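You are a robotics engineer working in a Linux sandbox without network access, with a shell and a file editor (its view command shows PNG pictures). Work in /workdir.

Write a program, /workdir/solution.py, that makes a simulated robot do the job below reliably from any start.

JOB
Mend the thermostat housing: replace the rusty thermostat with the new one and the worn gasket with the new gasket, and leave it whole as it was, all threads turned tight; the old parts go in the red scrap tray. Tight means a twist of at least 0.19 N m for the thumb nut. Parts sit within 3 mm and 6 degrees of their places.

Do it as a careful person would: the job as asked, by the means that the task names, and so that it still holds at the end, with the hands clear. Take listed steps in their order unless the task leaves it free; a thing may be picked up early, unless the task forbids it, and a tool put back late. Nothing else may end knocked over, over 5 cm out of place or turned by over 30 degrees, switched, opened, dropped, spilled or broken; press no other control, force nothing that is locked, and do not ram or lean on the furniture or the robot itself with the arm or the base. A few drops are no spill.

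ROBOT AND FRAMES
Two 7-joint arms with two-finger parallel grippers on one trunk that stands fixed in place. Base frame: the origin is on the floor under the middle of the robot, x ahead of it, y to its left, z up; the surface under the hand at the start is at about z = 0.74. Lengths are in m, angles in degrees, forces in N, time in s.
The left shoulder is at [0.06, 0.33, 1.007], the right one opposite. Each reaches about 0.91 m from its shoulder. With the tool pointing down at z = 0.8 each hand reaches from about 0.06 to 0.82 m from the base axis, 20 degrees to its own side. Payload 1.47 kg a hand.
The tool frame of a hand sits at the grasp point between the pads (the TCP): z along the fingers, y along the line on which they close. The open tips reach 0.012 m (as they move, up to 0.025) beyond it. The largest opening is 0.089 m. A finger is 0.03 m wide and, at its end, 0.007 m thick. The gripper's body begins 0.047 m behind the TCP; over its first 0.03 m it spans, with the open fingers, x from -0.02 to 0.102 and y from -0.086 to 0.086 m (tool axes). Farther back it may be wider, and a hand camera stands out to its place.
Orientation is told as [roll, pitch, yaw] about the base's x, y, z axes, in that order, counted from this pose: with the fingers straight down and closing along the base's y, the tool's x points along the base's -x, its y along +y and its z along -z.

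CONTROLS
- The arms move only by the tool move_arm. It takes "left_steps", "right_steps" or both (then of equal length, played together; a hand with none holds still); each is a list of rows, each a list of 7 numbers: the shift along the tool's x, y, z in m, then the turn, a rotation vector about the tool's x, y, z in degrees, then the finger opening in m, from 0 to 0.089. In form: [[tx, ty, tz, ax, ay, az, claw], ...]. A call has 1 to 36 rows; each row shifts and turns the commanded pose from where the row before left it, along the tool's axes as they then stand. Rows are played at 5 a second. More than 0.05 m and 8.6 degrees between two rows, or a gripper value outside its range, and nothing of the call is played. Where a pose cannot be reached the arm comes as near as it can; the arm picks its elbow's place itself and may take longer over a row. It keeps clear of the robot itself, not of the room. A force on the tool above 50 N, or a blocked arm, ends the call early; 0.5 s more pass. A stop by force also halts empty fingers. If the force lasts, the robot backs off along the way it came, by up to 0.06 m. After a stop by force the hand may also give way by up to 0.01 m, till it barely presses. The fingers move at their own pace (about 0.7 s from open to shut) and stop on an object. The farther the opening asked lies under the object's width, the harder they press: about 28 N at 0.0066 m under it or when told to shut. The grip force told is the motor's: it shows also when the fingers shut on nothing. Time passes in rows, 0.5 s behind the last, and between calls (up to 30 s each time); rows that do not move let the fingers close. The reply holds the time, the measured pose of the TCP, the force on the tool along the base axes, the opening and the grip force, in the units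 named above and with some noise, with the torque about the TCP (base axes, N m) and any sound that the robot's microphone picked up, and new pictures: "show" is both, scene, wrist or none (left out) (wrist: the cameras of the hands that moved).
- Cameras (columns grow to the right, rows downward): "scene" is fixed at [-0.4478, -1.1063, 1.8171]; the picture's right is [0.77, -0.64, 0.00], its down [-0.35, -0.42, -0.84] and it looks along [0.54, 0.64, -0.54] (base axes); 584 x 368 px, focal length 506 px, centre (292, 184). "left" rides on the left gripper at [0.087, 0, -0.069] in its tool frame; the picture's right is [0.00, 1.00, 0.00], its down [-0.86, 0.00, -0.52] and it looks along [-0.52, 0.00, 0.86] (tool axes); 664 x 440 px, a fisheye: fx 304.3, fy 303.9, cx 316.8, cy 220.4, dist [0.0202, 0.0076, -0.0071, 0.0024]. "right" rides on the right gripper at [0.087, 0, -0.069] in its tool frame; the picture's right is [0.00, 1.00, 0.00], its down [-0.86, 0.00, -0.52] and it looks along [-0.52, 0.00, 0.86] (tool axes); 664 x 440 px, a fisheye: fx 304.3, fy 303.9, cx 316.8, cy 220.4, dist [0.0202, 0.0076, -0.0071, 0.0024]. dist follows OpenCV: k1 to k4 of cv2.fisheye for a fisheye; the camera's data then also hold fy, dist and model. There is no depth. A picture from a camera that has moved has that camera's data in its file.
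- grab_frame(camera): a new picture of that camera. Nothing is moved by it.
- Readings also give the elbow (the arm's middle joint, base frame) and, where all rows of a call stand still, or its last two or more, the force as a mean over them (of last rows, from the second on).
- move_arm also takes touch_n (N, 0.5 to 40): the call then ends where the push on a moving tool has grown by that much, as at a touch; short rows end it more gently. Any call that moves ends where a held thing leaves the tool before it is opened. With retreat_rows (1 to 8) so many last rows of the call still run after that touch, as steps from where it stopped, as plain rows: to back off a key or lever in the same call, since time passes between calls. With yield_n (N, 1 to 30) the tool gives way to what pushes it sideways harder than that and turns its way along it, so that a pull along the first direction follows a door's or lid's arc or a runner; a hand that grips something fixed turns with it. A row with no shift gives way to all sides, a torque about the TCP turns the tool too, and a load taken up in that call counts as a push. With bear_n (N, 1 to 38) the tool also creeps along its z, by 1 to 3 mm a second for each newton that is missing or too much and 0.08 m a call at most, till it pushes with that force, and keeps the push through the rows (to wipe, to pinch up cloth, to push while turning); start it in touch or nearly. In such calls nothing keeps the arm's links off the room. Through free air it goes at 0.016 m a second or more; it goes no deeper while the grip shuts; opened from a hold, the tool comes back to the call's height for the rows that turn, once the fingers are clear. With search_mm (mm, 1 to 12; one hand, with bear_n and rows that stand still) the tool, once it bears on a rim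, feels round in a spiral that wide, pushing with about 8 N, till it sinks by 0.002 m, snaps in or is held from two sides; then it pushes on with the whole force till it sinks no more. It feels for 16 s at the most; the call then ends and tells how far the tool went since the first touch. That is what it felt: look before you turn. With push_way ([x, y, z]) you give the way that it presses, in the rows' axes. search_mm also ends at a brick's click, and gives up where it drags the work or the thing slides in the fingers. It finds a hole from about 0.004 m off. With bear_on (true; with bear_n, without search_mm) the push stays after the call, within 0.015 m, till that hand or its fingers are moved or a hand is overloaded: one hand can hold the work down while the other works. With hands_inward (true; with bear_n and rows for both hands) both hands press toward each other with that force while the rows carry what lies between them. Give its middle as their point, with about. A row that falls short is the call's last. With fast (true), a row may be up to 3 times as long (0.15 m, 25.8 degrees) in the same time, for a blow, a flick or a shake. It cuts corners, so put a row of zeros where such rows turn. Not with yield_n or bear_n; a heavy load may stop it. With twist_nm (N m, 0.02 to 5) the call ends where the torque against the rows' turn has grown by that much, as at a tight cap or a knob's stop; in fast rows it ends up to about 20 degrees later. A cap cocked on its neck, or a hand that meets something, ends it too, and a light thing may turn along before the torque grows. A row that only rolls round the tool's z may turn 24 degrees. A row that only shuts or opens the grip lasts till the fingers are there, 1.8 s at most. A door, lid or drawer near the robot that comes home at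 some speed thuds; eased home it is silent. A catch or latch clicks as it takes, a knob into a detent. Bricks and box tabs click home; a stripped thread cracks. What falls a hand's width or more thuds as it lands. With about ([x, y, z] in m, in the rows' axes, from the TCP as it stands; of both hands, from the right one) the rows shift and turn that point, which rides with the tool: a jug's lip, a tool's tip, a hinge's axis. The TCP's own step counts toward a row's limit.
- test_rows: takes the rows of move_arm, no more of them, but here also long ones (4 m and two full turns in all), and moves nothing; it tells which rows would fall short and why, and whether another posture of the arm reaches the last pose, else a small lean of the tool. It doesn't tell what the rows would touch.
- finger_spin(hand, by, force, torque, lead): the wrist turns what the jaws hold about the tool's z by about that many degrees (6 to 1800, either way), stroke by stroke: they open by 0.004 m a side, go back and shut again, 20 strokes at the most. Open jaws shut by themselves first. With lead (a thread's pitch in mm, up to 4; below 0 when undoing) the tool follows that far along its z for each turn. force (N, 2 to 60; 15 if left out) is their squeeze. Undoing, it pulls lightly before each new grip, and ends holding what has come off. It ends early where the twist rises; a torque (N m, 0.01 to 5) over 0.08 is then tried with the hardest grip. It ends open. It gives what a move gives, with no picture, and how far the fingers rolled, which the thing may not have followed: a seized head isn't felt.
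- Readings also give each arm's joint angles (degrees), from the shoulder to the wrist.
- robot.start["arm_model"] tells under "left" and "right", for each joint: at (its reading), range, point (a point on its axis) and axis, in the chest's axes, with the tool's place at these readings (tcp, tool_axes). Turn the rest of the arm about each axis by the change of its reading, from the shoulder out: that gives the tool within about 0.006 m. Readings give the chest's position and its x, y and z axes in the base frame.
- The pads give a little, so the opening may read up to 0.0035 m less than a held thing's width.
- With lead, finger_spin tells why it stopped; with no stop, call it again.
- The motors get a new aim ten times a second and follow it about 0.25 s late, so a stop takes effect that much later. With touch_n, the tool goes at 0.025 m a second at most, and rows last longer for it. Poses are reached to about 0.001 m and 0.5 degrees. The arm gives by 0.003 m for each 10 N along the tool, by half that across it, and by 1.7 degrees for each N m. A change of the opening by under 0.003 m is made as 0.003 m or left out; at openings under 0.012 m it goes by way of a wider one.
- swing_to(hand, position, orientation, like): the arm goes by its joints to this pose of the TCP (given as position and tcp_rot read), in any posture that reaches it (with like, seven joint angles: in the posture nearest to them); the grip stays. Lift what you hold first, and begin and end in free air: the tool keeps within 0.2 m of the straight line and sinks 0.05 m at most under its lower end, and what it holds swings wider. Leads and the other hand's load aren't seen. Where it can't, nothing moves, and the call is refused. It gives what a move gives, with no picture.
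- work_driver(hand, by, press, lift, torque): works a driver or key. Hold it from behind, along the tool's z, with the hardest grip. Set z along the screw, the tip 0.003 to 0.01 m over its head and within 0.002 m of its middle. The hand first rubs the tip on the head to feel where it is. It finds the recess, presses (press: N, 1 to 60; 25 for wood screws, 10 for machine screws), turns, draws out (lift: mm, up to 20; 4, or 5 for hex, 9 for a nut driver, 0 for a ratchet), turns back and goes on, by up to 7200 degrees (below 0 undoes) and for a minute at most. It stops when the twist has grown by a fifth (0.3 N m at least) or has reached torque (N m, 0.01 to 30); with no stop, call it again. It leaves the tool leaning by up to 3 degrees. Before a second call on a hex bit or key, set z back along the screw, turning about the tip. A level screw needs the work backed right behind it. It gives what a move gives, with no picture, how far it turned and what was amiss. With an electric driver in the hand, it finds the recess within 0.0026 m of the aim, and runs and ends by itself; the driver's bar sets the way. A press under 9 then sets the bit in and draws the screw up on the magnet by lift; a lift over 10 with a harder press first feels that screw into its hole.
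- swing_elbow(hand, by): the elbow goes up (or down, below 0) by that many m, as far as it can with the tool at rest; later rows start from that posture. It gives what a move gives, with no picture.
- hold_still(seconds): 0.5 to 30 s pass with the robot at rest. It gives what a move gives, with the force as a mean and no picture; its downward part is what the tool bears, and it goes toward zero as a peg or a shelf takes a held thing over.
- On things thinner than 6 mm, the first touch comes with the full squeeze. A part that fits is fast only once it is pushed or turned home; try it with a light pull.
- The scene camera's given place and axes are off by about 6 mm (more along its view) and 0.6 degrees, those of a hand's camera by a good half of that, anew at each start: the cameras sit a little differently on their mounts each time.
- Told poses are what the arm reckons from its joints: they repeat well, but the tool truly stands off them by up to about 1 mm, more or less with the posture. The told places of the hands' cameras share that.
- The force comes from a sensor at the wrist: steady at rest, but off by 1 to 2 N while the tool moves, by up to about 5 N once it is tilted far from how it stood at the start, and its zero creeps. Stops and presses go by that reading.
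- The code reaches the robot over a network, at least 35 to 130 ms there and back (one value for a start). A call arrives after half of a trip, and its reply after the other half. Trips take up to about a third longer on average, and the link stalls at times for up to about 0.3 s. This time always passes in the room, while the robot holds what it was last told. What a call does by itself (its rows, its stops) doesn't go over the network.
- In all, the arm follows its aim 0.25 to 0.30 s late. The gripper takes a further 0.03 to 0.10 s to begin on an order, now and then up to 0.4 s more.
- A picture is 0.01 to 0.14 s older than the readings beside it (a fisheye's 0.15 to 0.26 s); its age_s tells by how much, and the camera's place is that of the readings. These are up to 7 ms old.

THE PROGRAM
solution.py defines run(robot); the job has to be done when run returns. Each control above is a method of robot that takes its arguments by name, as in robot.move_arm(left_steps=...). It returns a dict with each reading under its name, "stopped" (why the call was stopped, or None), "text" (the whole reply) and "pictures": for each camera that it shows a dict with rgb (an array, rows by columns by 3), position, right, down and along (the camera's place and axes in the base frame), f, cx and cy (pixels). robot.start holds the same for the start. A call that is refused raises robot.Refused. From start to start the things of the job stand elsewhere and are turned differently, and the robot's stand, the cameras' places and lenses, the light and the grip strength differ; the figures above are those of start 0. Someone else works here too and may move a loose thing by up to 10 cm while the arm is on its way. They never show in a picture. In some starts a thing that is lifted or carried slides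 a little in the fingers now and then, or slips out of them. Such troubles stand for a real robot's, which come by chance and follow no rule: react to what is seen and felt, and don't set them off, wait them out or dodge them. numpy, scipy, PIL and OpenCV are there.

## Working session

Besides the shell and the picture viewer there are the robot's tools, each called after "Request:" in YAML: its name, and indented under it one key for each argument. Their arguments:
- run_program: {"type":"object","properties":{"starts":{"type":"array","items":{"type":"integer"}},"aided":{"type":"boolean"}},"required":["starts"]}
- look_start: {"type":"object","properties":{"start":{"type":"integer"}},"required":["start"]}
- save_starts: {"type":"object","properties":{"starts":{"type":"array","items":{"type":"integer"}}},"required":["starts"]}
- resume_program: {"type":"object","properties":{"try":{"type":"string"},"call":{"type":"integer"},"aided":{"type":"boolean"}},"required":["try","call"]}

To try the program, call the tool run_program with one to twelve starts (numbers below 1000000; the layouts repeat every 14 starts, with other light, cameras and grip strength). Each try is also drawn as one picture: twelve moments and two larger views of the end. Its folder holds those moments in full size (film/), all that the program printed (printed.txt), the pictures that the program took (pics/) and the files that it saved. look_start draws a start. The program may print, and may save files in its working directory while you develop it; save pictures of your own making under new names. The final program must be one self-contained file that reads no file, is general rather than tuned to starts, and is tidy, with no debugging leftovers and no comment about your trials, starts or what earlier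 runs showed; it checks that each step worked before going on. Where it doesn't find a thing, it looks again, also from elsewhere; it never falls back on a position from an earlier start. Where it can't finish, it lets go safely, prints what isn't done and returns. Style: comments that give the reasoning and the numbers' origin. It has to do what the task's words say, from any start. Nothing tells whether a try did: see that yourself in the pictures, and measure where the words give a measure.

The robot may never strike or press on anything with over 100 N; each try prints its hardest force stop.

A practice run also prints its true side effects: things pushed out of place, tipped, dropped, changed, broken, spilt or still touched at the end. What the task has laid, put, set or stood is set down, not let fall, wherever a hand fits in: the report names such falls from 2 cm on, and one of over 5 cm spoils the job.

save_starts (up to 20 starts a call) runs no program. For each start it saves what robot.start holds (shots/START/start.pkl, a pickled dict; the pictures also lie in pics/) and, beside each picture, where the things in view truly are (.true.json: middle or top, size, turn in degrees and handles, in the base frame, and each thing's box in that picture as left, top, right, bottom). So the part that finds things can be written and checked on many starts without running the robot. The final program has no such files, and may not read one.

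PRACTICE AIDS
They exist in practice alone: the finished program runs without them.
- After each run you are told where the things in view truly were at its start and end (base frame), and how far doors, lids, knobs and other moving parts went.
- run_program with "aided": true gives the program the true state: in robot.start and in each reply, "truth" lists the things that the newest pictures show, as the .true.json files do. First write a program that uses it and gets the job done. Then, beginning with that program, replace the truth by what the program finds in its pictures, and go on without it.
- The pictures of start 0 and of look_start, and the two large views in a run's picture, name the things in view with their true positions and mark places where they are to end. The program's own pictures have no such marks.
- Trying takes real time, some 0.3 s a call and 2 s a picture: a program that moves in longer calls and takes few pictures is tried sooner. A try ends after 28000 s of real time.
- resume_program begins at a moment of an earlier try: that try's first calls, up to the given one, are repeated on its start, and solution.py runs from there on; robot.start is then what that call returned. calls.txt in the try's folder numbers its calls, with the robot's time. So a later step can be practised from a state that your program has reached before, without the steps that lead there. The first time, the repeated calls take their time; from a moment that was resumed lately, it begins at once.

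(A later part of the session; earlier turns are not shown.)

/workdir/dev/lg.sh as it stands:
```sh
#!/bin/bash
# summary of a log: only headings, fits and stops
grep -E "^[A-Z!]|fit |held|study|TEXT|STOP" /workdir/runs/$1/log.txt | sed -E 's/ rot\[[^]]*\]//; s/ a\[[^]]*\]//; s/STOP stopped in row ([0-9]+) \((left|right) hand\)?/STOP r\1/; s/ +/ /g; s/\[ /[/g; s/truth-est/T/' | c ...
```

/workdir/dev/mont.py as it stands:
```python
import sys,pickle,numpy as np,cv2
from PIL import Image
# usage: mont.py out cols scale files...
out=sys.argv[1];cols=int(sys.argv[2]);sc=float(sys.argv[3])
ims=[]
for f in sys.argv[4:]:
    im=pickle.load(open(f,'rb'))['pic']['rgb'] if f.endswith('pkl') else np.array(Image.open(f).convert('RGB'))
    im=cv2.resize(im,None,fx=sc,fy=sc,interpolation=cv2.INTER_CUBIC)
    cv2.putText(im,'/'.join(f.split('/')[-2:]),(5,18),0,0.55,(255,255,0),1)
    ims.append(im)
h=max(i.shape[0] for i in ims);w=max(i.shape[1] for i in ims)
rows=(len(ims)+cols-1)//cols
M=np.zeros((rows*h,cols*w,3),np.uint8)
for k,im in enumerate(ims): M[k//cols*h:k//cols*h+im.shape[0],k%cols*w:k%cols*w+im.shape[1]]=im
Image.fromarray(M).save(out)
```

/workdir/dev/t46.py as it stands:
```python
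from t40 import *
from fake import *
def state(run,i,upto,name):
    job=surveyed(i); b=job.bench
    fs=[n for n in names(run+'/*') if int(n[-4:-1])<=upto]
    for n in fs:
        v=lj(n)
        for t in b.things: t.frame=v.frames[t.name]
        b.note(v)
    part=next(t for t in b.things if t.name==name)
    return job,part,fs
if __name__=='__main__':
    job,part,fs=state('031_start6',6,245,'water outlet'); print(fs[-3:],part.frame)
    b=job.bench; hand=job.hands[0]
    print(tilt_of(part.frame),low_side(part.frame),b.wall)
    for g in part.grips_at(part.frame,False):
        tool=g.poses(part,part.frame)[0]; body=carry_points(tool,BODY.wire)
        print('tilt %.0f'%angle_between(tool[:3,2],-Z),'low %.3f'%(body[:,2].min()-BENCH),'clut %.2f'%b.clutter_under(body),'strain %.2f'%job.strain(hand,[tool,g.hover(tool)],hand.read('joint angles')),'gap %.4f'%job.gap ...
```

Request:
run_program:
  starts: [240,241,242,243,244,245,246,247,248,249,250,251]
  aided: true

```text
start 240: the program ran to its end; ended at 963 s after 500 calls; force stops 0; side effects: none; picture: runs/039_start240/film.png
truly, at the start (base frame, m): new thermostat middle [0.466, -0.072, 0.763], turned -80.0 degrees; new gasket middle [0.661, -0.432, 0.756], turned -80.0 degrees; water outlet middle [0.65, 0.02, 0.855], turned -90.0 degrees; thumb nut middle [0.645, 0.074, 0.834], turned -90.0 degrees; thumb nut middle [0.645, -0.034, 0.834], turned -90.0 degrees; worn gasket middle [0.645, 0.02, 0.81], turned -90.0 degrees; red scrap tray top [0.777, 0.227, 0.744], turned -84.0 degrees
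truly, at the end (base frame, m): new gasket middle [0.645, 0.02, 0.81], turned -90.0 degrees; water outlet middle [0.649, 0.021, 0.855], turned -90.0 degrees; thumb nut middle [0.645, 0.074, 0.834], turned -119.0 degrees; thumb nut middle [0.645, -0.034, 0.834], turned 145.0 degrees; rusty thermostat middle [0.741, 0.294, 0.767], turned -84.0 degrees; worn gasket middle [0.78, 0.2, 0.75], turned -84.0 degrees; red scrap tray top [0.777, 0.227, 0.744], turned -84.0 degrees; belt pulley middle [0.517, -0.38, 0.749], turned -92.0 degrees
(injected) right thumb nut
right thumb nut: it slipped out of the fingers; trying again
(injected) new gasket
new gasket: it slipped out of the fingers; trying again
(injected) water outlet
water outlet: it slipped out of the fingers; trying again
The housing is mended.

start 241: the program ran to its end; ended at 548 s after 194 calls; force stops 0; side effects: stat outlet is still touched; picture: runs/039_start241/film.png
truly, at the start (base frame, m): new thermostat middle [0.647, -0.119, 0.763], turned -94.0 degrees; new gasket middle [0.344, -0.305, 0.756], turned 22.0 degrees; water outlet middle [0.55, -0.03, 0.855], turned -90.0 degrees; thumb nut middle [0.545, 0.024, 0.834], turned -90.0 degrees; thumb nut middle [0.545, -0.084, 0.834], turned -90.0 degrees; worn gasket middle [0.545, -0.03, 0.81], turned -90.0 degrees; red scrap tray top [0.575, 0.211, 0.744], turned -126.0 degrees; drilled block middle [0.525, -0.24, 0.756], turned -90.0 degrees; belt pulley middle [0.302, -0.341, 0.749], turned -93.0 degrees; ribbed board middle [0.54, -0.405, 0.748], turned -90.0 degrees
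truly, at the end (base frame, m): new thermostat middle [0.647, -0.119, 0.763], turned -94.0 degrees; new gasket middle [0.344, -0.305, 0.756], turned 22.0 degrees; water outlet middle [0.216, -0.012, 0.753], turned -82.0 degrees; thumb nut middle [0.4, 0.09, 0.756], turned 61.0 degrees; thumb nut middle [0.411, -0.15, 0.756], turned -9.0 degrees; rusty thermostat middle [0.545, -0.03, 0.798], turned -90.0 degrees; worn gasket middle [0.546, -0.03, 0.81], turned -90.0 degrees; red scrap tray top [0.575, 0.211, 0.744], turned -126.0 degrees; belt pulley middle [0.302, -0.341, 0.749], turned -93.0 degrees; ribbed board middle [0.54, -0.405, 0.748], turned -90.0 degrees
(injected) water outlet
water outlet: it slipped out of the fingers; trying again
Stopped, because the water outlet is nowhere to be seen. Not done: take off the water outlet; scrap the worn gasket; scrap the rusty thermostat; fit the new thermostat; fit the new gasket; fit the water outlet; fit the left thumb nut; fit the right thumb nut; make sure that the left thumb nut is tight; make sure that the right thumb nut is tight.

start 242: the program ran to its end; ended at 964 s after 518 calls; force stops 0; side effects: none; picture: runs/039_start242/film.png
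truly, at the start (base frame, m): new thermostat middle [0.485, 0.088, 0.763], turned -166.0 degrees; new gasket middle [0.628, -0.265, 0.757], turned -63.0 degrees; water outlet middle [0.6, 0.17, 0.855], turned -90.0 degrees; thumb nut middle [0.595, 0.224, 0.834], turned -90.0 degrees; thumb nut middle [0.595, 0.116, 0.834], turned -90.0 degrees; worn gasket middle [0.595, 0.17, 0.81], turned -90.0 degrees; red scrap tray top [0.562, 0.42, 0.744], turned -50.0 degrees
truly, at the end (base frame, m): new gasket middle [0.596, 0.17, 0.81], turned -90.0 degrees; water outlet middle [0.6, 0.171, 0.855], turned -90.0 degrees; thumb nut middle [0.595, 0.224, 0.834], turned -32.0 degrees; thumb nut middle [0.595, 0.116, 0.834], turned 47.0 degrees; rusty thermostat middle [0.493, 0.455, 0.767], turned -80.0 degrees; worn gasket middle [0.581, 0.399, 0.75], turned -50.0 degrees; red scrap tray top [0.562, 0.42, 0.744], turned -50.0 degrees; red scrap tray middle [0.562, 0.42, 0.752], turned -50.0 degrees; belt pulley middle [0.467, -0.23, 0.749], turned -92.0 degrees
(injected) new thermostat
new thermostat: it slipped out of the fingers; trying again
(injected) new thermostat
new thermostat: it slipped out of the fingers; trying again
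(injected) new gasket
new gasket: it slipped out of the fingers; trying again
water outlet: it has been moved; trying again
The housing is mended.

start 243: the program ran to its end; ended at 551 s after 224 calls; force stops 0; side effects: none; picture: runs/039_start243/film.png
truly, at the start (base frame, m): new thermostat middle [0.611, -0.226, 0.763], turned -79.0 degrees; new gasket middle [0.596, -0.473, 0.757], turned 90.0 degrees; water outlet middle [0.55, -0.03, 0.855], turned -90.0 degrees; thumb nut middle [0.545, 0.024, 0.834], turned -90.0 degrees; thumb nut middle [0.545, -0.084, 0.834], turned -90.0 degrees; worn gasket middle [0.545, -0.03, 0.81], turned -90.0 degrees; red scrap tray top [0.61, 0.243, 0.744], turned -72.0 degrees; drilled block middle [0.525, -0.24, 0.756], turned -90.0 degrees
truly, at the end (base frame, m): new thermostat middle [0.611, -0.226, 0.763], turned -79.0 degrees; new gasket middle [0.596, -0.473, 0.757], turned 90.0 degrees; water outlet middle [0.354, -0.021, 0.787], turned -105.0 degrees; thumb nut middle [0.39, 0.12, 0.756], turned 133.0 degrees; thumb nut middle [0.4, -0.15, 0.756], turned 40.0 degrees; rusty thermostat middle [0.545, -0.03, 0.798], turned -90.0 degrees; worn gasket middle [0.539, 0.032, 0.793], turned -141.0 degrees; red scrap tray top [0.61, 0.243, 0.744], turned -72.0 degrees; belt pulley middle [0.417, -0.43, 0.749], turned -92.0 degrees; ribbed board middle [0.555, -0.417, 0.748], turned -60.0 degrees
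(injected) left thumb nut
left thumb nut: it slipped out of the fingers; trying again
(injected) worn gasket
worn gasket: it slipped out of the fingers; trying again
Stopped, because the worn gasket is nowhere to be seen. Not done: scrap the worn gasket; scrap the rusty thermostat; fit the new thermostat; fit the new gasket; fit the water outlet; fit the left thumb nut; fit the right thumb nut; make sure that the left thumb nut is tight; make sure that the right thumb nut is tight.

start 244: the program ran to its end; ended at 1106 s after 562 calls; force stops 0; side effects: none; picture: runs/039_start244/film.png
truly, at the start (base frame, m): new thermostat middle [0.466, 0.053, 0.763], turned 147.0 degrees; new gasket middle [0.678, -0.242, 0.757], turned 103.0 degrees; water outlet middle [0.65, 0.17, 0.855], turned -90.0 degrees; thumb nut middle [0.645, 0.224, 0.834], turned -90.0 degrees; thumb nut middle [0.645, 0.116, 0.834], turned -90.0 degrees; worn gasket middle [0.645, 0.17, 0.81], turned -90.0 degrees; red scrap tray top [0.751, 0.452, 0.744], turned -121.0 degrees; belt pulley middle [0.517, -0.23, 0.749], turned -92.0 degrees
truly, at the end (base frame, m): new gasket middle [0.645, 0.169, 0.81], turned 90.0 degrees; water outlet middle [0.65, 0.17, 0.855], turned -90.0 degrees; thumb nut middle [0.645, 0.224, 0.834], turned -72.0 degrees; thumb nut middle [0.645, 0.116, 0.834], turned 17.0 degrees; rusty thermostat middle [0.761, 0.527, 0.767], turned -1.0 degrees; worn gasket middle [0.743, 0.425, 0.75], turned -121.0 degrees; red scrap tray top [0.751, 0.452, 0.744], turned -121.0 degrees
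(injected) water outlet
water outlet: it slipped out of the fingers; trying again
(injected) new thermostat
new thermostat: it slipped out of the fingers; trying again
new gasket: it slipped out of the fingers; trying again
(injected) new gasket
new gasket: it slipped out of the fingers; trying again
The housing is mended.

start 245: the program ran to its end; ended at 1084 s after 562 calls; force stops 0; side effects: none; picture: runs/039_start245/film.png
truly, at the start (base frame, m): new thermostat middle [0.501, 0.037, 0.763], turned 118.0 degrees; new gasket middle [0.761, -0.246, 0.757], turned 158.0 degrees; water outlet middle [0.65, 0.17, 0.855], turned -90.0 degrees; thumb nut middle [0.645, 0.224, 0.834], turned -90.0 degrees; thumb nut middle [0.645, 0.116, 0.834], turned -90.0 degrees; worn gasket middle [0.645, 0.17, 0.81], turned -90.0 degrees; red scrap tray top [0.76, 0.403, 0.744], turned -112.0 degrees; belt pulley middle [0.517, -0.23, 0.749], turned -92.0 degrees
truly, at the end (base frame, m): new gasket middle [0.645, 0.169, 0.81], turned -90.0 degrees; water outlet middle [0.65, 0.17, 0.855], turned -91.0 degrees; thumb nut middle [0.645, 0.224, 0.834], turned -63.0 degrees; thumb nut middle [0.645, 0.116, 0.834], turned 105.0 degrees; rusty thermostat middle [0.758, 0.479, 0.767], turned -22.0 degrees; worn gasket middle [0.758, 0.374, 0.75], turned -112.0 degrees; red scrap tray top [0.76, 0.403, 0.744], turned -112.0 degrees
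(injected) left thumb nut
left thumb nut: it slipped out of the fingers; trying again
(injected) left thumb nut
left thumb nut: it slipped out of the fingers; trying again
(injected) right thumb nut
right thumb nut: it slipped out of the fingers; trying again
The housing is mended.

start 246: the program ran to its end; ended at 953 s after 505 calls; force stops 0; side effects: none; picture: runs/039_start246/film.png
truly, at the start (base frame, m): new thermostat middle [0.41, -0.084, 0.763], turned -2.0 degrees; new gasket middle [0.733, -0.364, 0.755], turned -59.0 degrees; water outlet middle [0.6, 0.07, 0.855], turned -90.0 degrees; thumb nut middle [0.595, 0.124, 0.834], turned -90.0 degrees; thumb nut middle [0.595, 0.016, 0.834], turned -90.0 degrees; worn gasket middle [0.595, 0.07, 0.81], turned -90.0 degrees; red scrap tray top [0.603, 0.318, 0.744], turned -77.0 degrees; drilled block middle [0.575, -0.14, 0.756], turned -90.0 degrees; belt pulley middle [0.467, -0.33, 0.749], turned -92.0 degrees; red scrap tray middle [0.603, 0.318, 0.752], turned -77.0 degrees
truly, at the end (base frame, m): new gasket middle [0.595, 0.069, 0.81], turned -90.0 degrees; water outlet middle [0.6, 0.07, 0.855], turned -90.0 degrees; thumb nut middle [0.595, 0.124, 0.834], turned 119.0 degrees; thumb nut middle [0.595, 0.016, 0.834], turned 90.0 degrees; rusty thermostat middle [0.589, 0.244, 0.767], turned -77.0 degrees; worn gasket middle [0.597, 0.345, 0.75], turned -77.0 degrees; belt pulley middle [0.467, -0.33, 0.749], turned -92.0 degrees
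(injected) rusty thermostat
rusty thermostat: it slipped out of the fingers; trying again
(injected) rusty thermostat
rusty thermostat: it slipped out of the fingers; trying again
left thumb nut: the fingers missed it; trying again
The housing is mended.

start 247: the program ran to its end; ended at 914 s after 487 calls; force stops 0; side effects: none; picture: runs/039_start247/film.png
truly, at the start (base frame, m): new thermostat middle [0.485, -0.355, 0.763], turned 122.0 degrees; new gasket middle [0.542, -0.5, 0.762], turned 105.0 degrees; water outlet middle [0.6, -0.03, 0.855], turned -90.0 degrees; thumb nut middle [0.595, 0.024, 0.834], turned -90.0 degrees; thumb nut middle [0.595, -0.084, 0.834], turned -90.0 degrees; worn gasket middle [0.595, -0.03, 0.81], turned -90.0 degrees; red scrap tray top [0.664, 0.199, 0.744], turned -54.0 degrees
truly, at the end (base frame, m): new gasket middle [0.595, -0.03, 0.81], turned 90.0 degrees; water outlet middle [0.6, -0.03, 0.855], turned -89.0 degrees; thumb nut middle [0.595, 0.024, 0.834], turned 73.0 degrees; thumb nut middle [0.595, -0.084, 0.834], turned 103.0 degrees; rusty thermostat middle [0.681, 0.125, 0.767], turned -85.0 degrees; worn gasket middle [0.649, 0.222, 0.75], turned -54.0 degrees; red scrap tray top [0.664, 0.199, 0.744], turned -54.0 degrees; belt pulley middle [0.495, -0.499, 0.749], turned -69.0 degrees; ribbed board middle [0.597, -0.427, 0.748], turned -66.0 degrees
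(injected) worn gasket
worn gasket: it slipped out of the fingers; trying again
(injected) rusty thermostat
rusty thermostat: it slipped out of the fingers; trying again
(injected) new thermostat
new thermostat: it slipped out of the fingers; trying again
The housing is mended.

start 248: the program ran to its end; ended at 713 s after 284 calls; force stops 0; side effects: none; picture: runs/039_start248/film.png
truly, at the start (base frame, m): new thermostat middle [0.799, 0.015, 0.763], turned 5.0 degrees; new gasket middle [0.737, -0.276, 0.762], turned -70.0 degrees; water outlet middle [0.7, 0.12, 0.855], turned -90.0 degrees; thumb nut middle [0.695, 0.174, 0.834], turned -90.0 degrees; thumb nut middle [0.695, 0.066, 0.834], turned -90.0 degrees; worn gasket middle [0.695, 0.12, 0.81], turned -90.0 degrees; red scrap tray top [0.637, 0.387, 0.744], turned -100.0 degrees; belt pulley middle [0.567, -0.28, 0.749], turned -92.0 degrees
truly, at the end (base frame, m): new thermostat middle [0.799, 0.015, 0.763], turned 5.0 degrees; new gasket middle [0.737, -0.276, 0.762], turned -70.0 degrees; water outlet middle [0.526, -0.135, 0.787], turned -119.0 degrees; thumb nut middle [0.52, 0.216, 0.756], turned 131.0 degrees; thumb nut middle [0.55, -0.001, 0.756], turned -168.0 degrees; rusty thermostat middle [0.695, 0.12, 0.798], turned -90.0 degrees; worn gasket middle [0.695, 0.189, 0.794], turned -109.0 degrees; red scrap tray top [0.637, 0.387, 0.744], turned -100.0 degrees
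(injected) left thumb nut
left thumb nut: it slipped out of the fingers; trying again
(injected) water outlet
water outlet: it slipped out of the fingers; trying again
water outlet: something is in the way of the fingers; trying again
(injected) worn gasket
worn gasket: it slipped out of the fingers; trying again
Stopped, because the worn gasket is nowhere to be seen. Not done: scrap the worn gasket; scrap the rusty thermostat; fit the new thermostat; fit the new gasket; fit the water outlet; fit the left thumb nut; fit the right thumb nut; make sure that the left thumb nut is tight; make sure that the right thumb nut is tight.

start 249: the program ran to its end; ended at 1263 s after 605 calls; force stops 0; side effects: none; picture: runs/039_start249/film.png
truly, at the start (base frame, m): new thermostat middle [0.426, -0.1, 0.763], turned -71.0 degrees; new gasket middle [0.556, -0.389, 0.757], turned 34.0 degrees; water outlet middle [0.6, 0.02, 0.855], turned -90.0 degrees; thumb nut middle [0.595, 0.074, 0.834], turned -90.0 degrees; thumb nut middle [0.595, -0.034, 0.834], turned -90.0 degrees; worn gasket middle [0.595, 0.02, 0.81], turned -90.0 degrees; red scrap tray top [0.484, 0.298, 0.744], turned -59.0 degrees; drilled block middle [0.575, -0.19, 0.756], turned -90.0 degrees; belt pulley middle [0.467, -0.38, 0.749], turned -92.0 degrees; ribbed board middle [0.586, -0.356, 0.748], turned -80.0 degrees
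truly, at the end (base frame, m): new thermostat middle [0.596, 0.02, 0.798], turned -90.0 degrees; new gasket middle [0.596, 0.02, 0.81], turned 90.0 degrees; water outlet middle [0.6, 0.02, 0.855], turned -90.0 degrees; thumb nut middle [0.595, 0.074, 0.834], turned 15.0 degrees; thumb nut middle [0.595, -0.034, 0.834], turned -143.0 degrees; rusty thermostat middle [0.473, 0.376, 0.767], turned -89.0 degrees; worn gasket middle [0.5, 0.274, 0.75], turned -58.0 degrees; red scrap tray top [0.484, 0.298, 0.744], turned -59.0 degrees; belt pulley middle [0.467, -0.38, 0.749], turned -92.0 degrees; red scrap tray middle [0.484, 0.298, 0.752], turned -59.0 degrees
(injected) right thumb nut
right thumb nut: it slipped out of the fingers; trying again
right thumb nut: something is in the way of the fingers; trying again
right thumb nut: something is in the way of the fingers; trying again
right thumb nut: something is in the way of the fingers; trying again
right thumb nut: something is in the way of the fingers; trying again
(injected) right thumb nut
right thumb nut: it slipped out of the fingers; trying again
(injected) rusty thermostat
rusty thermostat: it slipped out of the fingers; trying again
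The housing is mended.

start 250: the program ran to its end; ended at 900 s after 476 calls; force stops 0; side effects: none; picture: runs/039_start250/film.png
truly, at the start (base frame, m): new thermostat middle [0.449, 0.012, 0.763], turned -144.0 degrees; new gasket middle [0.802, -0.241, 0.757], turned 39.0 degrees; water outlet middle [0.7, 0.17, 0.855], turned -90.0 degrees; thumb nut middle [0.695, 0.224, 0.834], turned -90.0 degrees; thumb nut middle [0.695, 0.116, 0.834], turned -90.0 degrees; worn gasket middle [0.695, 0.17, 0.81], turned -90.0 degrees; red scrap tray top [0.643, 0.434, 0.744], turned -104.0 degrees
truly, at the end (base frame, m): new gasket middle [0.695, 0.17, 0.81], turned 90.0 degrees; water outlet middle [0.699, 0.171, 0.855], turned -90.0 degrees; thumb nut middle [0.695, 0.224, 0.834], turned -7.0 degrees; thumb nut middle [0.695, 0.116, 0.834], turned 132.0 degrees; rusty thermostat middle [0.655, 0.358, 0.767], turned -74.0 degrees; worn gasket middle [0.657, 0.461, 0.75], turned -104.0 degrees; red scrap tray top [0.643, 0.434, 0.744], turned -104.0 degrees
(injected) worn gasket
worn gasket: it slipped out of the fingers; trying again
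right thumb nut: it slipped out of the fingers; trying again
The housing is mended.

start 251: the program ran to its end; ended at 559 s after 202 calls; force stops 0; side effects: none; picture: runs/039_start251/film.png
truly, at the start (base frame, m): new thermostat middle [0.501, -0.192, 0.763], turned -157.0 degrees; new gasket middle [0.612, -0.436, 0.758], turned 137.0 degrees; water outlet middle [0.65, -0.03, 0.855], turned -90.0 degrees; thumb nut middle [0.645, 0.024, 0.834], turned -90.0 degrees; thumb nut middle [0.645, -0.084, 0.834], turned -90.0 degrees; worn gasket middle [0.645, -0.03, 0.81], turned -90.0 degrees; red scrap tray top [0.575, 0.235, 0.744], turned -75.0 degrees; red scrap tray middle [0.575, 0.235, 0.752], turned -75.0 degrees
truly, at the end (base frame, m): new thermostat middle [0.501, -0.192, 0.763], turned -157.0 degrees; new gasket middle [0.612, -0.436, 0.758], turned 137.0 degrees; water outlet middle [0.625, -0.119, 0.824], turned -57.0 degrees; thumb nut middle [0.471, 0.07, 0.756], turned 96.0 degrees; thumb nut middle [0.499, -0.09, 0.756], turned 96.0 degrees; worn gasket middle [0.646, -0.029, 0.81], turned -90.0 degrees; red scrap tray top [0.575, 0.235, 0.744], turned -75.0 degrees; belt pulley middle [0.517, -0.43, 0.749], turned -92.0 degrees
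water outlet: it slipped out of the fingers; trying again
Stopped, because the water outlet is nowhere to be seen. Not done: take off the water outlet; scrap the worn gasket; scrap the rusty thermostat; fit the new thermostat; fit the new gasket; fit the water outlet; fit the left thumb nut; fit the right thumb nut; make sure that the left thumb nut is tight; make sure that the right thumb nut is tight.
```

```bash
cd /workdir/dev; for s in 251 243 248 241; do echo "=== $s"; ./lg.sh 039_start$s 170 | awk '/slipped/{c++} {a[NR]=$0; if(/slipped/) last=NR} END{for(i=last-7;i<last+16;i++) print a[i]}'; done; ls ../runs/039_start251/*.pkl | xargs -n1 basename | tr '\n' ' '; echo; ls ../runs/039_start243/*.pkl | xargs -n1 basename | tr '\n' ' '; echo; ls ../runs/039_start248/*.pkl | xargs -n1 basename | tr '\n' ' '; cat dv.py; cat t48.py
```

```text
=== 251
 fit right thumb nut s0.71 [499.3 -89.6 755.2] yaw -30.0 tilt 0.0 | T [-0.3 -0.4 0.8] yaw 186 tilt 0
 fit right thumb nut s0.72 [499.4 -89.7 754.9] yaw -30.0 tilt 0.0 | T [-0.4 -0.3 1.1] yaw 186 tilt 0
PICK water outlet ('right', 0, 'tool tilt 0', 'goal', array([440., -320., 740.]), 'tilt 0')
 fit water outlet s0.46 [649.6 -30.2 855.7] yaw -0.1 tilt 0.0 | T [0.4 0.2 -0.7] yaw 0 tilt 0
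 fit water outlet s0.46 [649.4 -30.2 855.9] yaw -0.1 tilt 0.0 | T [0.6 0.2 -0.9] yaw 0 tilt 0
SET_DOWN water outlet
 144 290.0 r swing_to -> [612.5 -152.6 911.8] w24.5 F[0.4 -2.6 0.9] T0.09 J7 -145 STOP stopped (right hand): the held thing left the tool; the commanded pose is now the m
!!! Mishap set_down it slipped out of the fingers
FREE_HAND
FIND water outlet
 fit water outlet s0.16 [496.9 -166.5 788. ] yaw -6.5 tilt 0.0 | T [128.1 47.5 36. ] yaw 33 tilt 65
 fit water outlet s0.16 [525.6 -189.6 795.7] yaw 96.0 tilt 10.2 | T [99.4 70.6 28.3] yaw 33 tilt 65
 fit water outlet s0.05 [617.1 -114.4 788. ] yaw -164.8 tilt 0.0 | T [7.9 -4.6 36. ] yaw 33 tilt 65
 fit water outlet s0.10 [655.4 -126.5 782.4] yaw -49.8 tilt 87.0 | T [-30.4 7.5 41.6] yaw 33 tilt 65
 fit water outlet s0.19 [538.1 -192.8 787.9] yaw 83.9 tilt 0.0 | T [86.9 73.8 36.1] yaw 33 tilt 65
 fit water outlet s0.20 [649.2 -29.9 855.5] yaw 0.3 tilt 0.0 | T [-24.2 -89.1 -31.5] yaw 33 tilt 65
 fit water outlet s0.27 [587.5 -193.9 780. ] yaw 121.3 tilt 93.0 | T [37.5 74.9 44. ] yaw 33 tilt 65
 fit water outlet s0.09 [520.6 -140.9 788. ] yaw 161.7 tilt 0.0 | T [104.4 21.9 36. ] yaw 33 tilt 65
 fit water outlet s0.14 [287.9 -120.2 790.4] yaw -153.4 tilt 13.1 | T [337.1 1.2 33.6] yaw 33 tilt 65
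 fit water outlet s0.25 [287.1 48.8 787.8] yaw 25.2 tilt 0.0 | T [337.9 -167.8 36.2] yaw 33 tilt 65
 fit water outlet s0.30 [278.1 54.6 777.1] yaw 107.9 tilt 82.4 | T [346.9 -173.6 46.9] yaw 33 tilt 65
 fit water outlet s0.25 [812.6 -713.7 787.8] yaw 116.7 tilt 0.0 | T [-187.6 594.7 36.2] yaw 33 tilt 65
 fit water outlet s0.50 [783.9 -713.4 786.2] yaw -146.6 tilt 71.6 | T [-158.9 594.4 37.8] yaw 33 tilt 65
=== 243
 fit water outlet s0.52 [353.8 -21. 788. ] yaw -15.0 tilt 0.0 | T [0.2 0. -1. ] yaw -15 tilt 0
 fit water outlet s0.52 [353.8 -21. 787.9] yaw -15.0 tilt 0.0 | T [0.2 0. -0.9] yaw -15 tilt 0
PICK worn gasket ('left', 0, 'tool tilt 0', 'goal', array([597., 270., 744.]), 'tilt 0')
 fit worn gasket s0.54 [545. -29.6 810.1] yaw -179.7 tilt 0.7 | T [-0. -0.4 -0.1] yaw 0 tilt 0
 fit worn gasket s0.56 [545.1 -29.5 810.9] yaw -179.8 tilt 2.3 | T [-0.1 -0.5 -0.9] yaw 0 tilt 0
SET_DOWN worn gasket
INJECT worn gasket
!!! Mishap set_down it slipped out of the fingers
FREE_HAND
FIND worn gasket
 fit worn gasket s0.12 [519.7 11.8 752.9] yaw 170.6 tilt 7.1 | T [19.3 20.2 40.1] yaw -51 tilt 59
 fit worn gasket s0.09 [535.8 14.6 756.7] yaw 15.4 tilt 10.3 | T [3.2 17.4 36.3] yaw -51 tilt 59
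 fit worn gasket s0.28 [551.6 -207.4 759.3] yaw 67.7 tilt 15.5 | T [-12.6 239.4 33.7] yaw -51 tilt 59
 fit worn gasket s0.27 [527.4 -221.1 754.9] yaw 29.0 tilt 12.1 | T [11.6 253.1 38.1] yaw -51 tilt 59
 fit worn gasket s0.23 [569.4 -218.9 759.6] yaw 116.9 tilt 15.2 | T [-30.4 250.9 33.4] yaw -51 tilt 59
 fit worn gasket s0.22 [557. -211.7 746.2] yaw -111.7 tilt 170.6 | T [-18. 243.7 46.8] yaw -51 tilt 59
 fit worn gasket s0.17 [540.7 47.6 756.1] yaw 38.8 tilt 15.8 | T [-1.7 -15.6 36.9] yaw -51 tilt 59
 fit worn gasket s0.25 [524.9 42. 751.9] yaw 120.1 tilt 10.9 | T [14.1 -10. 41.1] yaw -51 tilt 59
 fit worn gasket s0.18 [567.5 241. 758.2] yaw 51.9 tilt 7.2 | T [-28.5 -209. 34.8] yaw -51 tilt 59
 fit worn gasket s0.15 [570.1 243.1 751.3] yaw 56.5 tilt 4.9 | T [-31.1 -211.1 41.7] yaw -51 tilt 59
PARK
 fit worn gasket s0.20 [527. -240.2 753.6] yaw 155.4 tilt 14.0 | T [12. 272.2 39.4] yaw -51 tilt 59
 fit worn gasket s0.13 [553. -207.5 758.7] yaw 68.9 tilt 16.9 | T [-14. 239.5 34.3] yaw -51 tilt 59
=== 248
 fit water outlet s0.57 [524.8 -134.5 789.2] yaw -29.4 tilt 0.0 | T [1.2 -0.5 -2.2] yaw -29 tilt 0
PICK worn gasket ('left', 0, 'tool tilt 0', 'goal', array([638., 357., 744.]), 'tilt 0')
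PARK
 fit worn gasket s0.66 [695.8 121.4 810.2] yaw -0.0 tilt 0.3 | T [0.2 -0.4 -0.2] yaw 0 tilt 0
 fit worn gasket s0.67 [695.8 121.4 810.2] yaw -0.0 tilt 0.3 | T [0.2 -0.4 -0.2] yaw 0 tilt 0
SET_DOWN worn gasket
INJECT worn gasket
!!! Mishap set_down it slipped out of the fingers
FREE_HAND
FIND worn gasket
 fit worn gasket s0.12 [669.5 155.1 751.9] yaw 24.8 tilt 3.4 | T [25.5 33.9 42.1] yaw -19 tilt 46
 fit worn gasket s0.20 [674. 4. 744.9] yaw -167.0 tilt 172.9 | T [21. 185. 49.1] yaw -19 tilt 46
 fit worn gasket s0.07 [712.1 146.1 752.9] yaw -2.9 tilt 5.3 | T [-17.1 42.9 41.1] yaw -19 tilt 46
 fit worn gasket s0.69 [694.3 190.6 793.7] yaw 170.9 tilt 46.1 | T [0.7 -1.6 0.3] yaw -19 tilt 46
 fit worn gasket s0.08 [676.7 189.6 755.9] yaw 66.3 tilt 9.7 | T [18.3 -0.6 38.1] yaw -19 tilt 46
 fit worn gasket s0.11 [705.9 234.4 748. ] yaw -124.9 tilt 175.3 | T [-10.9 -45.4 46. ] yaw -19 tilt 46
 fit worn gasket s0.20 [653.9 -60.8 751.1] yaw 115.3 tilt 3.8 | T [41.1 249.8 42.9] yaw -19 tilt 46
 fit worn gasket s0.29 [678.4 212.4 751.4] yaw 25.6 tilt 4.1 | T [16.6 -23.4 42.6] yaw -19 tilt 46
 fit worn gasket s0.23 [601. 428.5 756.3] yaw 140.2 tilt 15.1 | T [94. -239.5 37.7] yaw -19 tilt 46
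 fit worn gasket s0.18 [333.8 211.8 751.7] yaw 25.4 tilt 5.0 | T [361.2 -22.8 42.3] yaw -19 tilt 46
 fit worn gasket s0.18 [646.7 461.9 755.7] yaw 104.8 tilt 5.3 | T [48.3 -272.9 38.3] yaw -19 tilt 46
 fit worn gasket s0.18 [664.8 458.8 748.9] yaw -125.2 tilt 178.7 | T [30.2 -269.8 45.1] yaw -19 tilt 46
 fit worn gasket s0.12 [618.4 -113.5 750.7] yaw 60.4 tilt 3.2 | T [76.6 302.5 43.3] yaw -19 tilt 46
=== 241
 fit right thumb nut s0.74 [410.4 -150.1 755.3] yaw 180.0 tilt 0.0 | T [0.6 0.1 0.7] yaw 81 tilt 0
 fit right thumb nut s0.75 [410.2 -150.1 755. ] yaw 180.0 tilt 0.0 | T [0.8 0.1 1. ] yaw 81 tilt 0
PICK water outlet ('left', 0, 'tool tilt 0', 'goal', array([360., -30., 740.]), 'tilt 0')
 fit water outlet s0.49 [549.1 -30.6 856.3] yaw 0.1 tilt 0.0 | T [0.9 0.6 -1.3] yaw 0 tilt 0
 fit water outlet s0.48 [549. -30.6 856.4] yaw 0.1 tilt 0.0 | T [1. 0.6 -1.4] yaw 0 tilt 0
SET_DOWN water outlet
INJECT water outlet
!!! Mishap set_down it slipped out of the fingers
FREE_HAND
FIND water outlet
 fit water outlet s-0.10 [524.5 23.1 788. ] yaw -25.9 tilt 0.0 | T [-308.5 -38.1 -34. ] yaw 5 tilt 42
 fit water outlet s0.23 [548.6 -30.5 855.9] yaw -0.8 tilt 0.0 | T [-332.6 15.5 -101.9] yaw 5 tilt 42
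 fit water outlet s0.22 [550.3 -36.8 867.9] yaw -9.9 tilt 16.9 | T [-334.3 21.8 -113.9] yaw 5 tilt 42
 fit water outlet s0.23 [194.5 0.8 788. ] yaw -108.7 tilt 0.0 | T [21.5 -14.8 -34. ] yaw 5 tilt 42
 fit water outlet s0.33 [219.4 -55.4 765.5] yaw -68.2 tilt 115.9 | T [-3.4 41.4 -11.5] yaw 5 tilt 42
 fit water outlet s0.16 [622.2 -134.7 788. ] yaw 127.0 tilt 0.0 | T [-406.2 120.7 -34. ] yaw 6 tilt 42
 fit water outlet s0.12 [636.4 -110. 781.1] yaw -132.3 tilt 104.3 | T [-420.4 96. -27.1] yaw 6 tilt 42
PARK
 fit water outlet s-0.01 [566.2 -74.8 788. ] yaw -153.9 tilt 0.0 | T [-350.2 60.8 -35. ] yaw 7 tilt 42
 fit water outlet s0.34 [238.7 -35.4 782.1] yaw -11.2 tilt 95.2 | T [-22.7 21.4 -29.1] yaw 7 tilt 42
 fit water outlet s0.19 [205.4 -8.9 787.9] yaw 17.3 tilt 0.0 | T [10.6 -5.1 -34.9] yaw 7 tilt 42
 fit water outlet s0.30 [217.1 -11.5 762.9] yaw 27.6 tilt 129.9 | T [-1.1 -2.5 -9.9] yaw 7 tilt 42
 fit water outlet s0.10 [635.3 -89.3 787.9] yaw 34.4 tilt 0.0 | T [-419.3 76.3 -34.9] yaw 8 tilt 42
003l.pkl 005l.pkl 009l.pkl 059l.pkl 065l.pkl 068r.pkl 070r.pkl 074r.pkl 125r.pkl 131r.pkl 135r.pkl 149r.pkl 151r.pkl 153r.pkl 155r.pkl 157r.pkl 159r.pkl 161r.pkl 163r.pkl 165r.pkl 167r.pkl 169r.pkl 171r.pkl 173r.pkl 175r.pkl 177r.pkl 179r.pkl 181r.pkl 183r.pkl 187l.pkl 189l.pkl 191l.pkl 193l.pkl 195l.pkl 197l.pkl 199l.pkl 201l.pkl 
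003l.pkl 005l.pkl 009l.pkl 061l.pkl 063l.pkl 065l.pkl 067l.pkl 070l.pkl 080l.pkl 086l.pkl 089l.pkl 136l.pkl 142l.pkl 145l.pkl 156l.pkl 162l.pkl 166l.pkl 178l.pkl 180l.pkl 182l.pkl 184l.pkl 186l.pkl 188l.pkl 190l.pkl 192l.pkl 194l.pkl 196l.pkl 199r.pkl 201r.pkl 203r.pkl 205r.pkl 208l.pkl 210l.pkl 212l.pkl 214l.pkl 217r.pkl 219r.pkl 221r.pkl 223r.pkl 
003l.pkl 005l.pkl 009l.pkl 061l.pkl 063l.pkl 065l.pkl 067l.pkl 070l.pkl 079l.pkl 085l.pkl 090l.pkl 141l.pkl 147l.pkl 151l.pkl 166l.pkl 168l.pkl 170l.pkl 172l.pkl 175r.pkl 177r.pkl 180r.pkl 186l.pkl 188l.pkl 190l.pkl 192l.pkl 196r.pkl 206r.pkl 212r.pkl 216l.pkl 231l.pkl 233l.pkl 235l.pkl 237l.pkl 239l.pkl 241l.pkl 243l.pkl 245l.pkl 247l.pkl 249l.pkl 251l.pkl 253l.pkl 255l.pkl 257l.pkl 259l.pkl 261l.pkl 265r.pkl 267r.pkl 269r.pkl 271r.pkl 273r.pkl 275r.pkl 277r.pkl 279r.pkl 281r.pkl 283r.pkl import pickle,json,glob,sys,time
from lib import *
import lib
from PIL import Image
np.set_printoptions(suppress=True,precision=3,linewidth=170)
R0=np.diag([-1.,1.,-1.])
def rot(rpy): return Rotation.from_euler('xyz',rpy,degrees=True).as_matrix()@R0
def mkview(pic,rd,mounts,h=None):
    if h is None: h=min(('left','right'),key=lambda h:np.linalg.norm(np.array(rd[h+'_position'])-pic['position']))
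    tool=pose(rd[h+'_position'],rot(rd[h+'_tcp_rot']))
    if h not in mounts: mounts[h]=Mount(pic,tool); mounts[h].place=np.array([0.087,0,-0.069])
    v=View(pic,mounts[h],tool,rd[h+'_width']); v.h=h; v.rd=rd
    return v
def lv(f,mounts=None):
    d=pickle.load(open('/workdir/runs/'+f+'.pkl','rb')); v=mkview(d['pic'],d['rd'],{} if mounts is None else mounts); v.truth=d.get('truth') or d['rd'].get('truth') or json.load(open('/workdir/shots/0/pics/000_scene.true.json'))['things']; v.name=f; return v
def startviews(i,mounts=None):
    s=pickle.load(open(f'/workdir/shots/{i}/start.pkl','rb')); mounts={} if mounts is None else mounts; out=[]
    for h in('left','right'):
        v=mkview(s['pictures'][h],s,mounts,h); v.truth=json.load(open(f'/workdir/shots/{i}/pics/000_{h}.true.json'))['things']; v.name=f'{i}{h}'; out.append(v)
    return out
def tru(v,name): return [t for t in v.truth if t['name']==name and 'centre' in t]
def overlay(v,items,zoom=3,half=110,centre=None,gain=1.3):
    if centre is None: centre=v.project(carry_points(items[0][1],items[0][0].middle))
    M=np.array([[zoom,0,zoom*(half-centre[0])],[0,zoom,zoom*(half-centre[1])]],float); n=int(2*half*zoom)
    im=cv2.warpAffine(np.clip(v.picture['rgb']*float(gain),0,255).astype(np.uint8),M,(n,n),flags=cv2.INTER_CUBIC)
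    for k,(sh,fr) in enumerate(items):
        eye=v.camera()[:3,3]; e=sh.seen_from(carry_points(inverse(fr),eye)); P=carry_points(fr,e.point); ok=np.ones(len(P),bool)
        for s2,f2 in items:
            if f2 is not fr: ok&=~s2.hides(carry_points(inverse(f2),P),carry_points(inverse(f2),eye))
        uv=v.project(P[ok]); c=sample(v.clear,uv)>0.5 if len(uv) else []
        for (x,y),r,cl in zip(uv@M[:,:2].T+M[:,2],e.rim[ok],c):
            if abs(x)<5000 and abs(y)<5000: cv2.circle(im,(int(x*16),int(y*16)),14,((255,255,0) if r else (255,0,255)) if cl else (255,0,0),-1,cv2.LINE_AA,4)
    cv2.putText(im,getattr(v,'name',''),(5,15),0,0.5,(255,255,255),1)
    return im
def sheet(ims,cols,f='/tmp/a.png'):
    h=max(i.shape[0] for i in ims);w=max(i.shape[1] for i in ims); rows=(len(ims)+cols-1)//cols
    M=np.zeros((rows*h,cols*w,3),np.uint8)
    for k,im in enumerate(ims): M[k//cols*h:k//cols*h+im.shape[0],k%cols*w:k%cols*w+im.shape[1]]=im if im.ndim==3 else im[...,None]
    Image.fromarray(M).save(f)
def hpose(v):
    t=tru(v,'worn gasket')[0]['centre']; return pose([t[0],t[1],BENCH])
def up(fr,z,y=0): return fr@pose([0,y*MM,z*MM])
def closed(H): return [(gasket_shape('rust'),up(H,64)),(OUTLET,up(H,68)),(NUT,up(H,78,54)),(NUT,up(H,78,-54))]

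def cal(st):
    MC=pickle.load(open('/workdir/dev/mounts.pkl','rb')); out={}
    for h in('left','right'):
        m=Mount.__new__(Mount); m.place=np.array([0.087,0,-0.069]); m.change=MC[st][h].copy(); out[h]=m
    return out
def lc(f): return lv(f,cal(int(f.split('/')[0].split('start')[1])))
def names(pat): return [f[14:-4] for f in sorted(glob.glob('/workdir/runs/'+pat+'.pkl'))]
def alltruth(i):
    T={}
    for c in('scene','left','right'):
        for t in json.load(open(f'/workdir/shots/{i}/pics/000_{c}.true.json'))['things']:
            if 'centre' in t or 'top' in t: T[t['name']]=t
    for n in names(f'01[23]_start{i%14}/*'):
        for t in pickle.load(open('/workdir/runs/'+n+'.pkl','rb'))['truth'] or []:
            if 'centre' in t or 'top' in t: T.setdefault(t['name'],t)
    return T
def calibrated_start(i):
    out=[]
    for v in startviews(i):
        align_camera(View(v.picture,v.mount,v.tool,None)); u=View(v.picture,v.mount,v.tool,0.089); u.name=v.name; u.truth=v.truth; u.h=v.h; out.append(u)
    return out
def lj(f):
    """a picture of a job run, with its calibrated mount and the frames known then"""
    d=pickle.load(open('/workdir/runs/'+f+'.pkl','rb')); h='left' if f[-1]=='l' else 'right'
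    m=Mount.__new__(Mount); m.place,m.change=d['mount']; v=mkview(d['pic'],d['rd'],{h:m},h); v.truth=d['truth']; v.name=f; v.frames=d['frames']; v.held=d['held']; return v
def benchof(v):
    b=Bench()
    for t in b.things: t.frame=v.frames.get(t.name)
    b.by={t.name:t for t in b.things}; return b
from t46 import *
import io,contextlib
C={'a':('031_start0',0,240,'worn gasket','scrap'),'b':('031_start6',6,178,'water outlet','lay_aside'),'c':('031_start6',6,245,'water outlet','lay_aside'),'d':('031_start7',7,186,'right thumb nut','lay_aside')}
jobs={}
for k in sys.argv[1:]:
    run,i,upto,name,act=C[k]; job,part,fs=state(run,i,upto,name); jobs[k]=job,part,act; print(k,fs[-1],part.frame is not None)
src=open('mc.py').read(); rng=np.random.default_rng(0)
exec(src[src.index('patch()'):src.index('for k in (')])
for i,(job,part,act) in jobs.items():
    LOG.clear(); t0=time.time()
    try: getattr(job,act)(part); r='ok'
    except Exception as e: r='FAIL '+(repr(e) if isinstance(e,Trouble) else traceback.format_exc())
    print(i,r,'%.0fs'%(time.time()-t0)); print('\n'.join(l for l in LOG if 'swing' not in l),flush=True)
```

```bash
cd /workdir/runs; python3 ../dev/mont.py /tmp/a.png 3 0.78 039_start251/{149r,151r,153r}.pkl 039_start243/{178l,180l,182l}.pkl 039_start248/{231l,233l,235l}.pkl 039_start248/{237l,239l,241l}.pkl; cd ../dev; cat t46.py; cat mc.py; cat fake.py; grep -B6 -A3 "slipped" ../runs/039_start251/log.txt | cut -c1-220
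```

```text
from t40 import *
from fake import *
def state(run,i,upto,name):
    job=surveyed(i); b=job.bench
    fs=[n for n in names(run+'/*') if int(n[-4:-1])<=upto]
    for n in fs:
        v=lj(n)
        for t in b.things: t.frame=v.frames[t.name]
        b.note(v)
    part=next(t for t in b.things if t.name==name)
    return job,part,fs
if __name__=='__main__':
    job,part,fs=state('031_start6',6,245,'water outlet'); print(fs[-3:],part.frame)
    b=job.bench; hand=job.hands[0]
    print(tilt_of(part.frame),low_side(part.frame),b.wall)
    for g in part.grips_at(part.frame,False):
        tool=g.poses(part,part.frame)[0]; body=carry_points(tool,BODY.wire)
        print('tilt %.0f'%angle_between(tool[:3,2],-Z),'low %.3f'%(body[:,2].min()-BENCH),'clut %.2f'%b.clutter_under(body),'strain %.2f'%job.strain(hand,[tool,g.hover(tool)],hand.read('joint angles')),'gap %.4f'%job.gap_at(tool,g.opening,BENCH,part),[hand.arm.posture(t) for t in (tool,g.hover(tool))])
"""mc.py seed n : offline recovery trials with fallen or moved parts"""
from fake import *
import io,contextlib
seed,n=int(sys.argv[1]),int(sys.argv[2]); only=sys.argv[3:] 
for i in range(14): surveyed(i)
patch()
def lose(t): t.true=t.frame; t.frame,t.last=None,t.frame[:3,3]
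Thing.lose=lose
def find(s,t):
    f=t.true
    if isinstance(t,Part) and fallen(f):
        tilt,side=min(t.lying+[(0,0)]*isinstance(t,Gasket),key=lambda w:abs(w[0]-tilt_of(f))+abs((w[1]-low_side(f)+180)%360-180)*(t.facets==180)*.2)
        if t.facets==1: side=low_side(f)
        up=f[:3,2]; r=t.resting(tilt,side); yaw=np.degrees(np.arctan2(up[1],up[0])) if tilt<179 else rng.uniform(0,360)
        f=spun(yaw,(*carry_points(f,t.shape.middle)[:2],BENCH))@r
    t.frame=f
    s.use(min(s.hands,key=lambda h:np.linalg.norm(f[:3,3]-h.arm.shoulder)-0.1*(h is s.hand)))
    if not s.look_round(t.middle(),0.1): LOG.append('!! no view')
Mechanic.find=find
Mover.look=lambda s:1
def track(b,t,view,spread=None,about=None):
    if about is not None: t.frame=nudged(t.frame,rng.normal(size=6)*spread*0.7,about)
    elif isinstance(t,Part) and not b.seated(t): t.frame=nudged(t.frame,rng.normal(size=6)*np.array([.001,.001,0,0,0,1.5]),pose(t.middle()))
    return True
Bench.track=track
op=Mechanic.pick
def pick(s,part,way):
    LOG.append('  grip w%.0f porch %.2f lean %.0f -> %.0f'%(way.grip.width*1e3,way.grip.porch,angle_between((way.source@way.grip.rolled)[:3,2],-Z),angle_between((way.goal@way.grip.rolled)[:3,2],-Z))); LOG.append(' pick %s %s from %s tilt %.0f to %s tilt %.0f'%(part.name,way.hand.name,way.source[:3,3].round(3),tilt_of(way.source),way.goal[:3,3].round(3),tilt_of(way.goal))); return op(s,part,way)
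Mechanic.pick=pick
Mechanic.study_housing=lambda s:setattr(s.hand,'housing',s.bench.housing.frame)
for k in ([int(x) for x in only] or range(seed,seed+n)):
    rng=np.random.default_rng(k); i=int(rng.integers(14)); job=surveyed(i); b=job.bench; LOG.clear(); t0=time.time()
    job.hand=job.hands[1]; job.take_over(job.hands[0])
    steps=job.steps()[1:11]; j=int(rng.integers(10)); part=steps[j][1].args[0]
    # the state before that step, without moving
    home=part.middle()
    for w,a in steps[:j]:
        p=a.args[0]
        if 'take' in w: p.frame=next(iter(job.bench_places(p)))[0]
        elif 'scrap' in w: p.frame=b.tray.frame@spun(0,np.array([28 if 'gasket' in w else -70,0,4])*MM)
        else: p.frame=b.seat_of(p)
    a=part.middle(); c={'take':next(iter(job.bench_places(part)))[0][:3,3],'scra':b.tray.middle(),'fit ':b.housing.middle()}[steps[j][0][:4]]
    for _ in range(200):
        at=a+(c-a)*rng.uniform()*(rng.uniform()<.6)+rng.normal(size=3)*0.05; at[2]=BENCH
        fell=rng.uniform()<(0.15 if isinstance(part,Gasket) else 0.75)
        f=spun(rng.uniform(0,360),at)@(part.resting(*part.lying[rng.integers(len(part.lying))]) if fell else np.eye(4))
        if b.tray.frame is not None and np.all(np.abs(carry_points(inverse(b.tray.frame),at)[:2])<(.11,.075)): f=shifted(f,Z*.004)
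        if clearance(part.shape,f,b.others(part))>0 and at[0]>b.housing.middle()[0]-0.28: break
    else: continue
    b.bare[tuple(b.cell_of(carry_points(part.frame,part.shape.wire)).T)]=1
    part.frame=f; part.lose(); out=io.StringIO()
    try:
        with contextlib.redirect_stdout(out): steps[j][1]()
        r='ok'
    except Exception as e: r='FAIL '+(repr(e) if isinstance(e,Trouble) else traceback.format_exc())
    H=b.housing.middle()
    print(k,'L%d'%i,steps[j][0],'at',at[:2].round(2),'rel',(at-H)[:2].round(2),'gap %.0f'%(1e3*clearance(part.shape,f,b.others(part))),'tilt %.0f'%tilt_of(f),r,'picks',sum('pick' in l for l in LOG),'mishaps',out.getvalue().count('\n'),set(l.split(': ')[1] for l in out.getvalue().splitlines()) or '','%.0fs'%(time.time()-t0),[l for l in LOG if '!!' in l][:1] or '',flush=True)
    if only: print('\n'.join(LOG))
from dv import *
import lib,traceback
class Fake:
    Refused=ValueError
    def __init__(s,i): s.start=pickle.load(open(f'/workdir/shots/{i}/start.pkl','rb'))
LOG=[]
def setread(h,tool,q=None):
    if q is None:
        q=h.arm.posture(tool,0)
        if q is None: LOG.append('   !! no posture %s'%tool[:3,3].round(3)); q=h.read('joint angles')
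    h.readings[h.name+'_position']=tool[:3,3].copy(); h.readings[h.name+'_tcp_rot']=Rotation.from_matrix(tool[:3,:3]@DOWN).as_euler('xyz',degrees=True); h.readings[h.name+'_joint angles']=q
    h.readings[h.name+'_mean force']=np.zeros(3); h.readings[h.name+'_torque']=np.array([0,0,.35*(h.opening==0)]); h.readings[h.name+'_width']=h.opening
def call(h,control,**o):
    if control=='swing_to':
        setread(h,pose(o['position'],rot(o['orientation'])),np.array(o['like'])); LOG.append('   swing %s %s J7 %.0f J4 %.0f'%(h.name,np.round(o['position'],3),o['like'][6],o['like'][3]))
    else: setread(h,h.aim)
    if h.part: h.part.frame=h.tool()@h.held
    if o.get('twist_nm')==0.16: h.n=getattr(h,'n',0)+1; return h.n%7==0
    return 'twist_nm' in o
def patch():
    Hand.call=call; Hand.gripping=lambda h:True; Hand.look=lambda h:None
    Mover.look=lambda s:None; Bench.track=lambda *a,**k:True
    Bench.best_fit=lambda s,t,f,*a,**k:Fit(f[0],1)
    def study(s):
        for side in(1,-1):
            t=s.viewpoint(s.hand,s.bench.housing.frame[:3,3]+Z*.06,.16,side*np.array([90,60,120,30]))
            if t is None: LOG.append('   !! no viewpoint')
            else: s.hand.opening=WIDE; s.travel(t)
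        s.hand.housing=s.bench.housing.frame
    Mechanic.study_housing=study
    def holds(s): return s.hand.part is not None
    Mechanic.holds_on=holds
def surveyed(i):
    f=f'/tmp/sv{i}.pkl'; job=Job(Fake(i))
    try: fr,job.bench.bare=pickle.load(open(f,'rb'))
    except FileNotFoundError:
        job.use=lambda h:None; job.study_housing=lambda:[job.hands[0].view(WIDE)]; job.survey(); del job.use,job.study_housing; job.bench.assemble(min(job.bench.housing.alike(job.bench.housing.frame),key=lambda f:apart(f,np.eye(4))[1])); fr=[t.frame for t in job.bench.things]; pickle.dump((fr,job.bench.bare),open(f,'wb'))
    for t,x in zip(job.bench.things,fr): t.frame=x
    b=job.bench; b.wall=b.cells[0,(b.bare>0.7).sum(0)>=5,1].max()
    return job
if __name__=='__main__':
    jobs={int(i):surveyed(int(i)) for i in sys.argv[2:]}; patch()
    op=Mechanic.pick
    def pick(s,part,way):
        LOG.append(' %s: %s grip %d from %s to %s'%(part.name,way.hand.name,next((i for i,g in enumerate(part.grips) if g is way.grip),-1),way.source[:3,3].round(3),way.goal[:3,3].round(3))); return op(s,part,way)
    Mechanic.pick=pick
    for i,job in jobs.items():
        LOG.clear(); t0=time.time()
        def sv(): job.hand=job.hands[1]; job.take_over(job.hands[0])
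        job.survey=sv
        try:
            for w,a in job.steps(): a()
            job.park(); r='ok'
        except Exception as e: r=repr(e) if isinstance(e,Trouble) else traceback.format_exc()
        print('start',i,r,'%.1fs'%(time.time()-t0),'swings',sum('swing' in l for l in LOG))
        for l in LOG:
            if sys.argv[1]=='2' or '!!' in l or (sys.argv[1]=='1' and 'swing' not in l): print(l)
  140  283.1 r 9r d[-0.  -0.1 45. ] a[0. 0. 0.] touch_n=5 -> [649.1 -30.  882.2] rot[ 0.2  0.1 -0.1] w52.6 F[-0.2 -0.2  0.5] T0.01 J7 -152 
  141  284.7 r 5r d[-0. -0. 10.] a[0. 0. 0.] touch_n=3 -> [648.9 -29.9 872.5] rot[ 0.1  0.1 -0.1] w52.6 F[ 0.  -0.6  0.6] T0.01 J7 -152 
  142  285.7 r 1r d[0. 0. 0.] a[0. 0. 0.]  -> [648.9 -29.9 872.5] rot[ 0.2  0.1 -0.1] w33.8 F[ 0.1 -0.5  0.5] m0.7 T0.04 J7 -152 
  143  288.4 r 10r d[  0.    0.  -38.2] a[0. 0. 0.] touch_n=15 -> [648.6 -30.3 910.5] rot[ 0.1  0.2 -0.1] w33.8 F[-0.1 -0.5 -2.2] T0.00 J7 -152 
SET_DOWN water outlet
  144  290.0 r swing_to  -> [ 612.5 -152.6  911.8] rot[ -0.3  -0.5 -16.3] w24.5 F[ 0.4 -2.6  0.9] T0.09 J7 -145 STOP stopped (right hand): the held thing left the tool; the commanded pose is now the measured
!!! Mishap set_down it slipped out of the fingers
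FREE_HAND
  145  291.8 r 1r d[0. 0. 0.] a[0. 0. 0.]  -> [ 618.4 -159.3  914.2] rot[ -0.2  -0.7 -17. ] w52.6 F[-0.2 -0.4  0.5] m0.6 T0.01 J7 -145 
  146  294.6 r 11r d[ -0.5  -0.  -55. ] a[0. 0. 0.] touch_n=8 -> [ 615.1 -149.3  966.3] rot[ -0.2  -0.3 -16. ] w52.6 F[-0.3 -0.5  0.4] T0.01 J7 -145 
```

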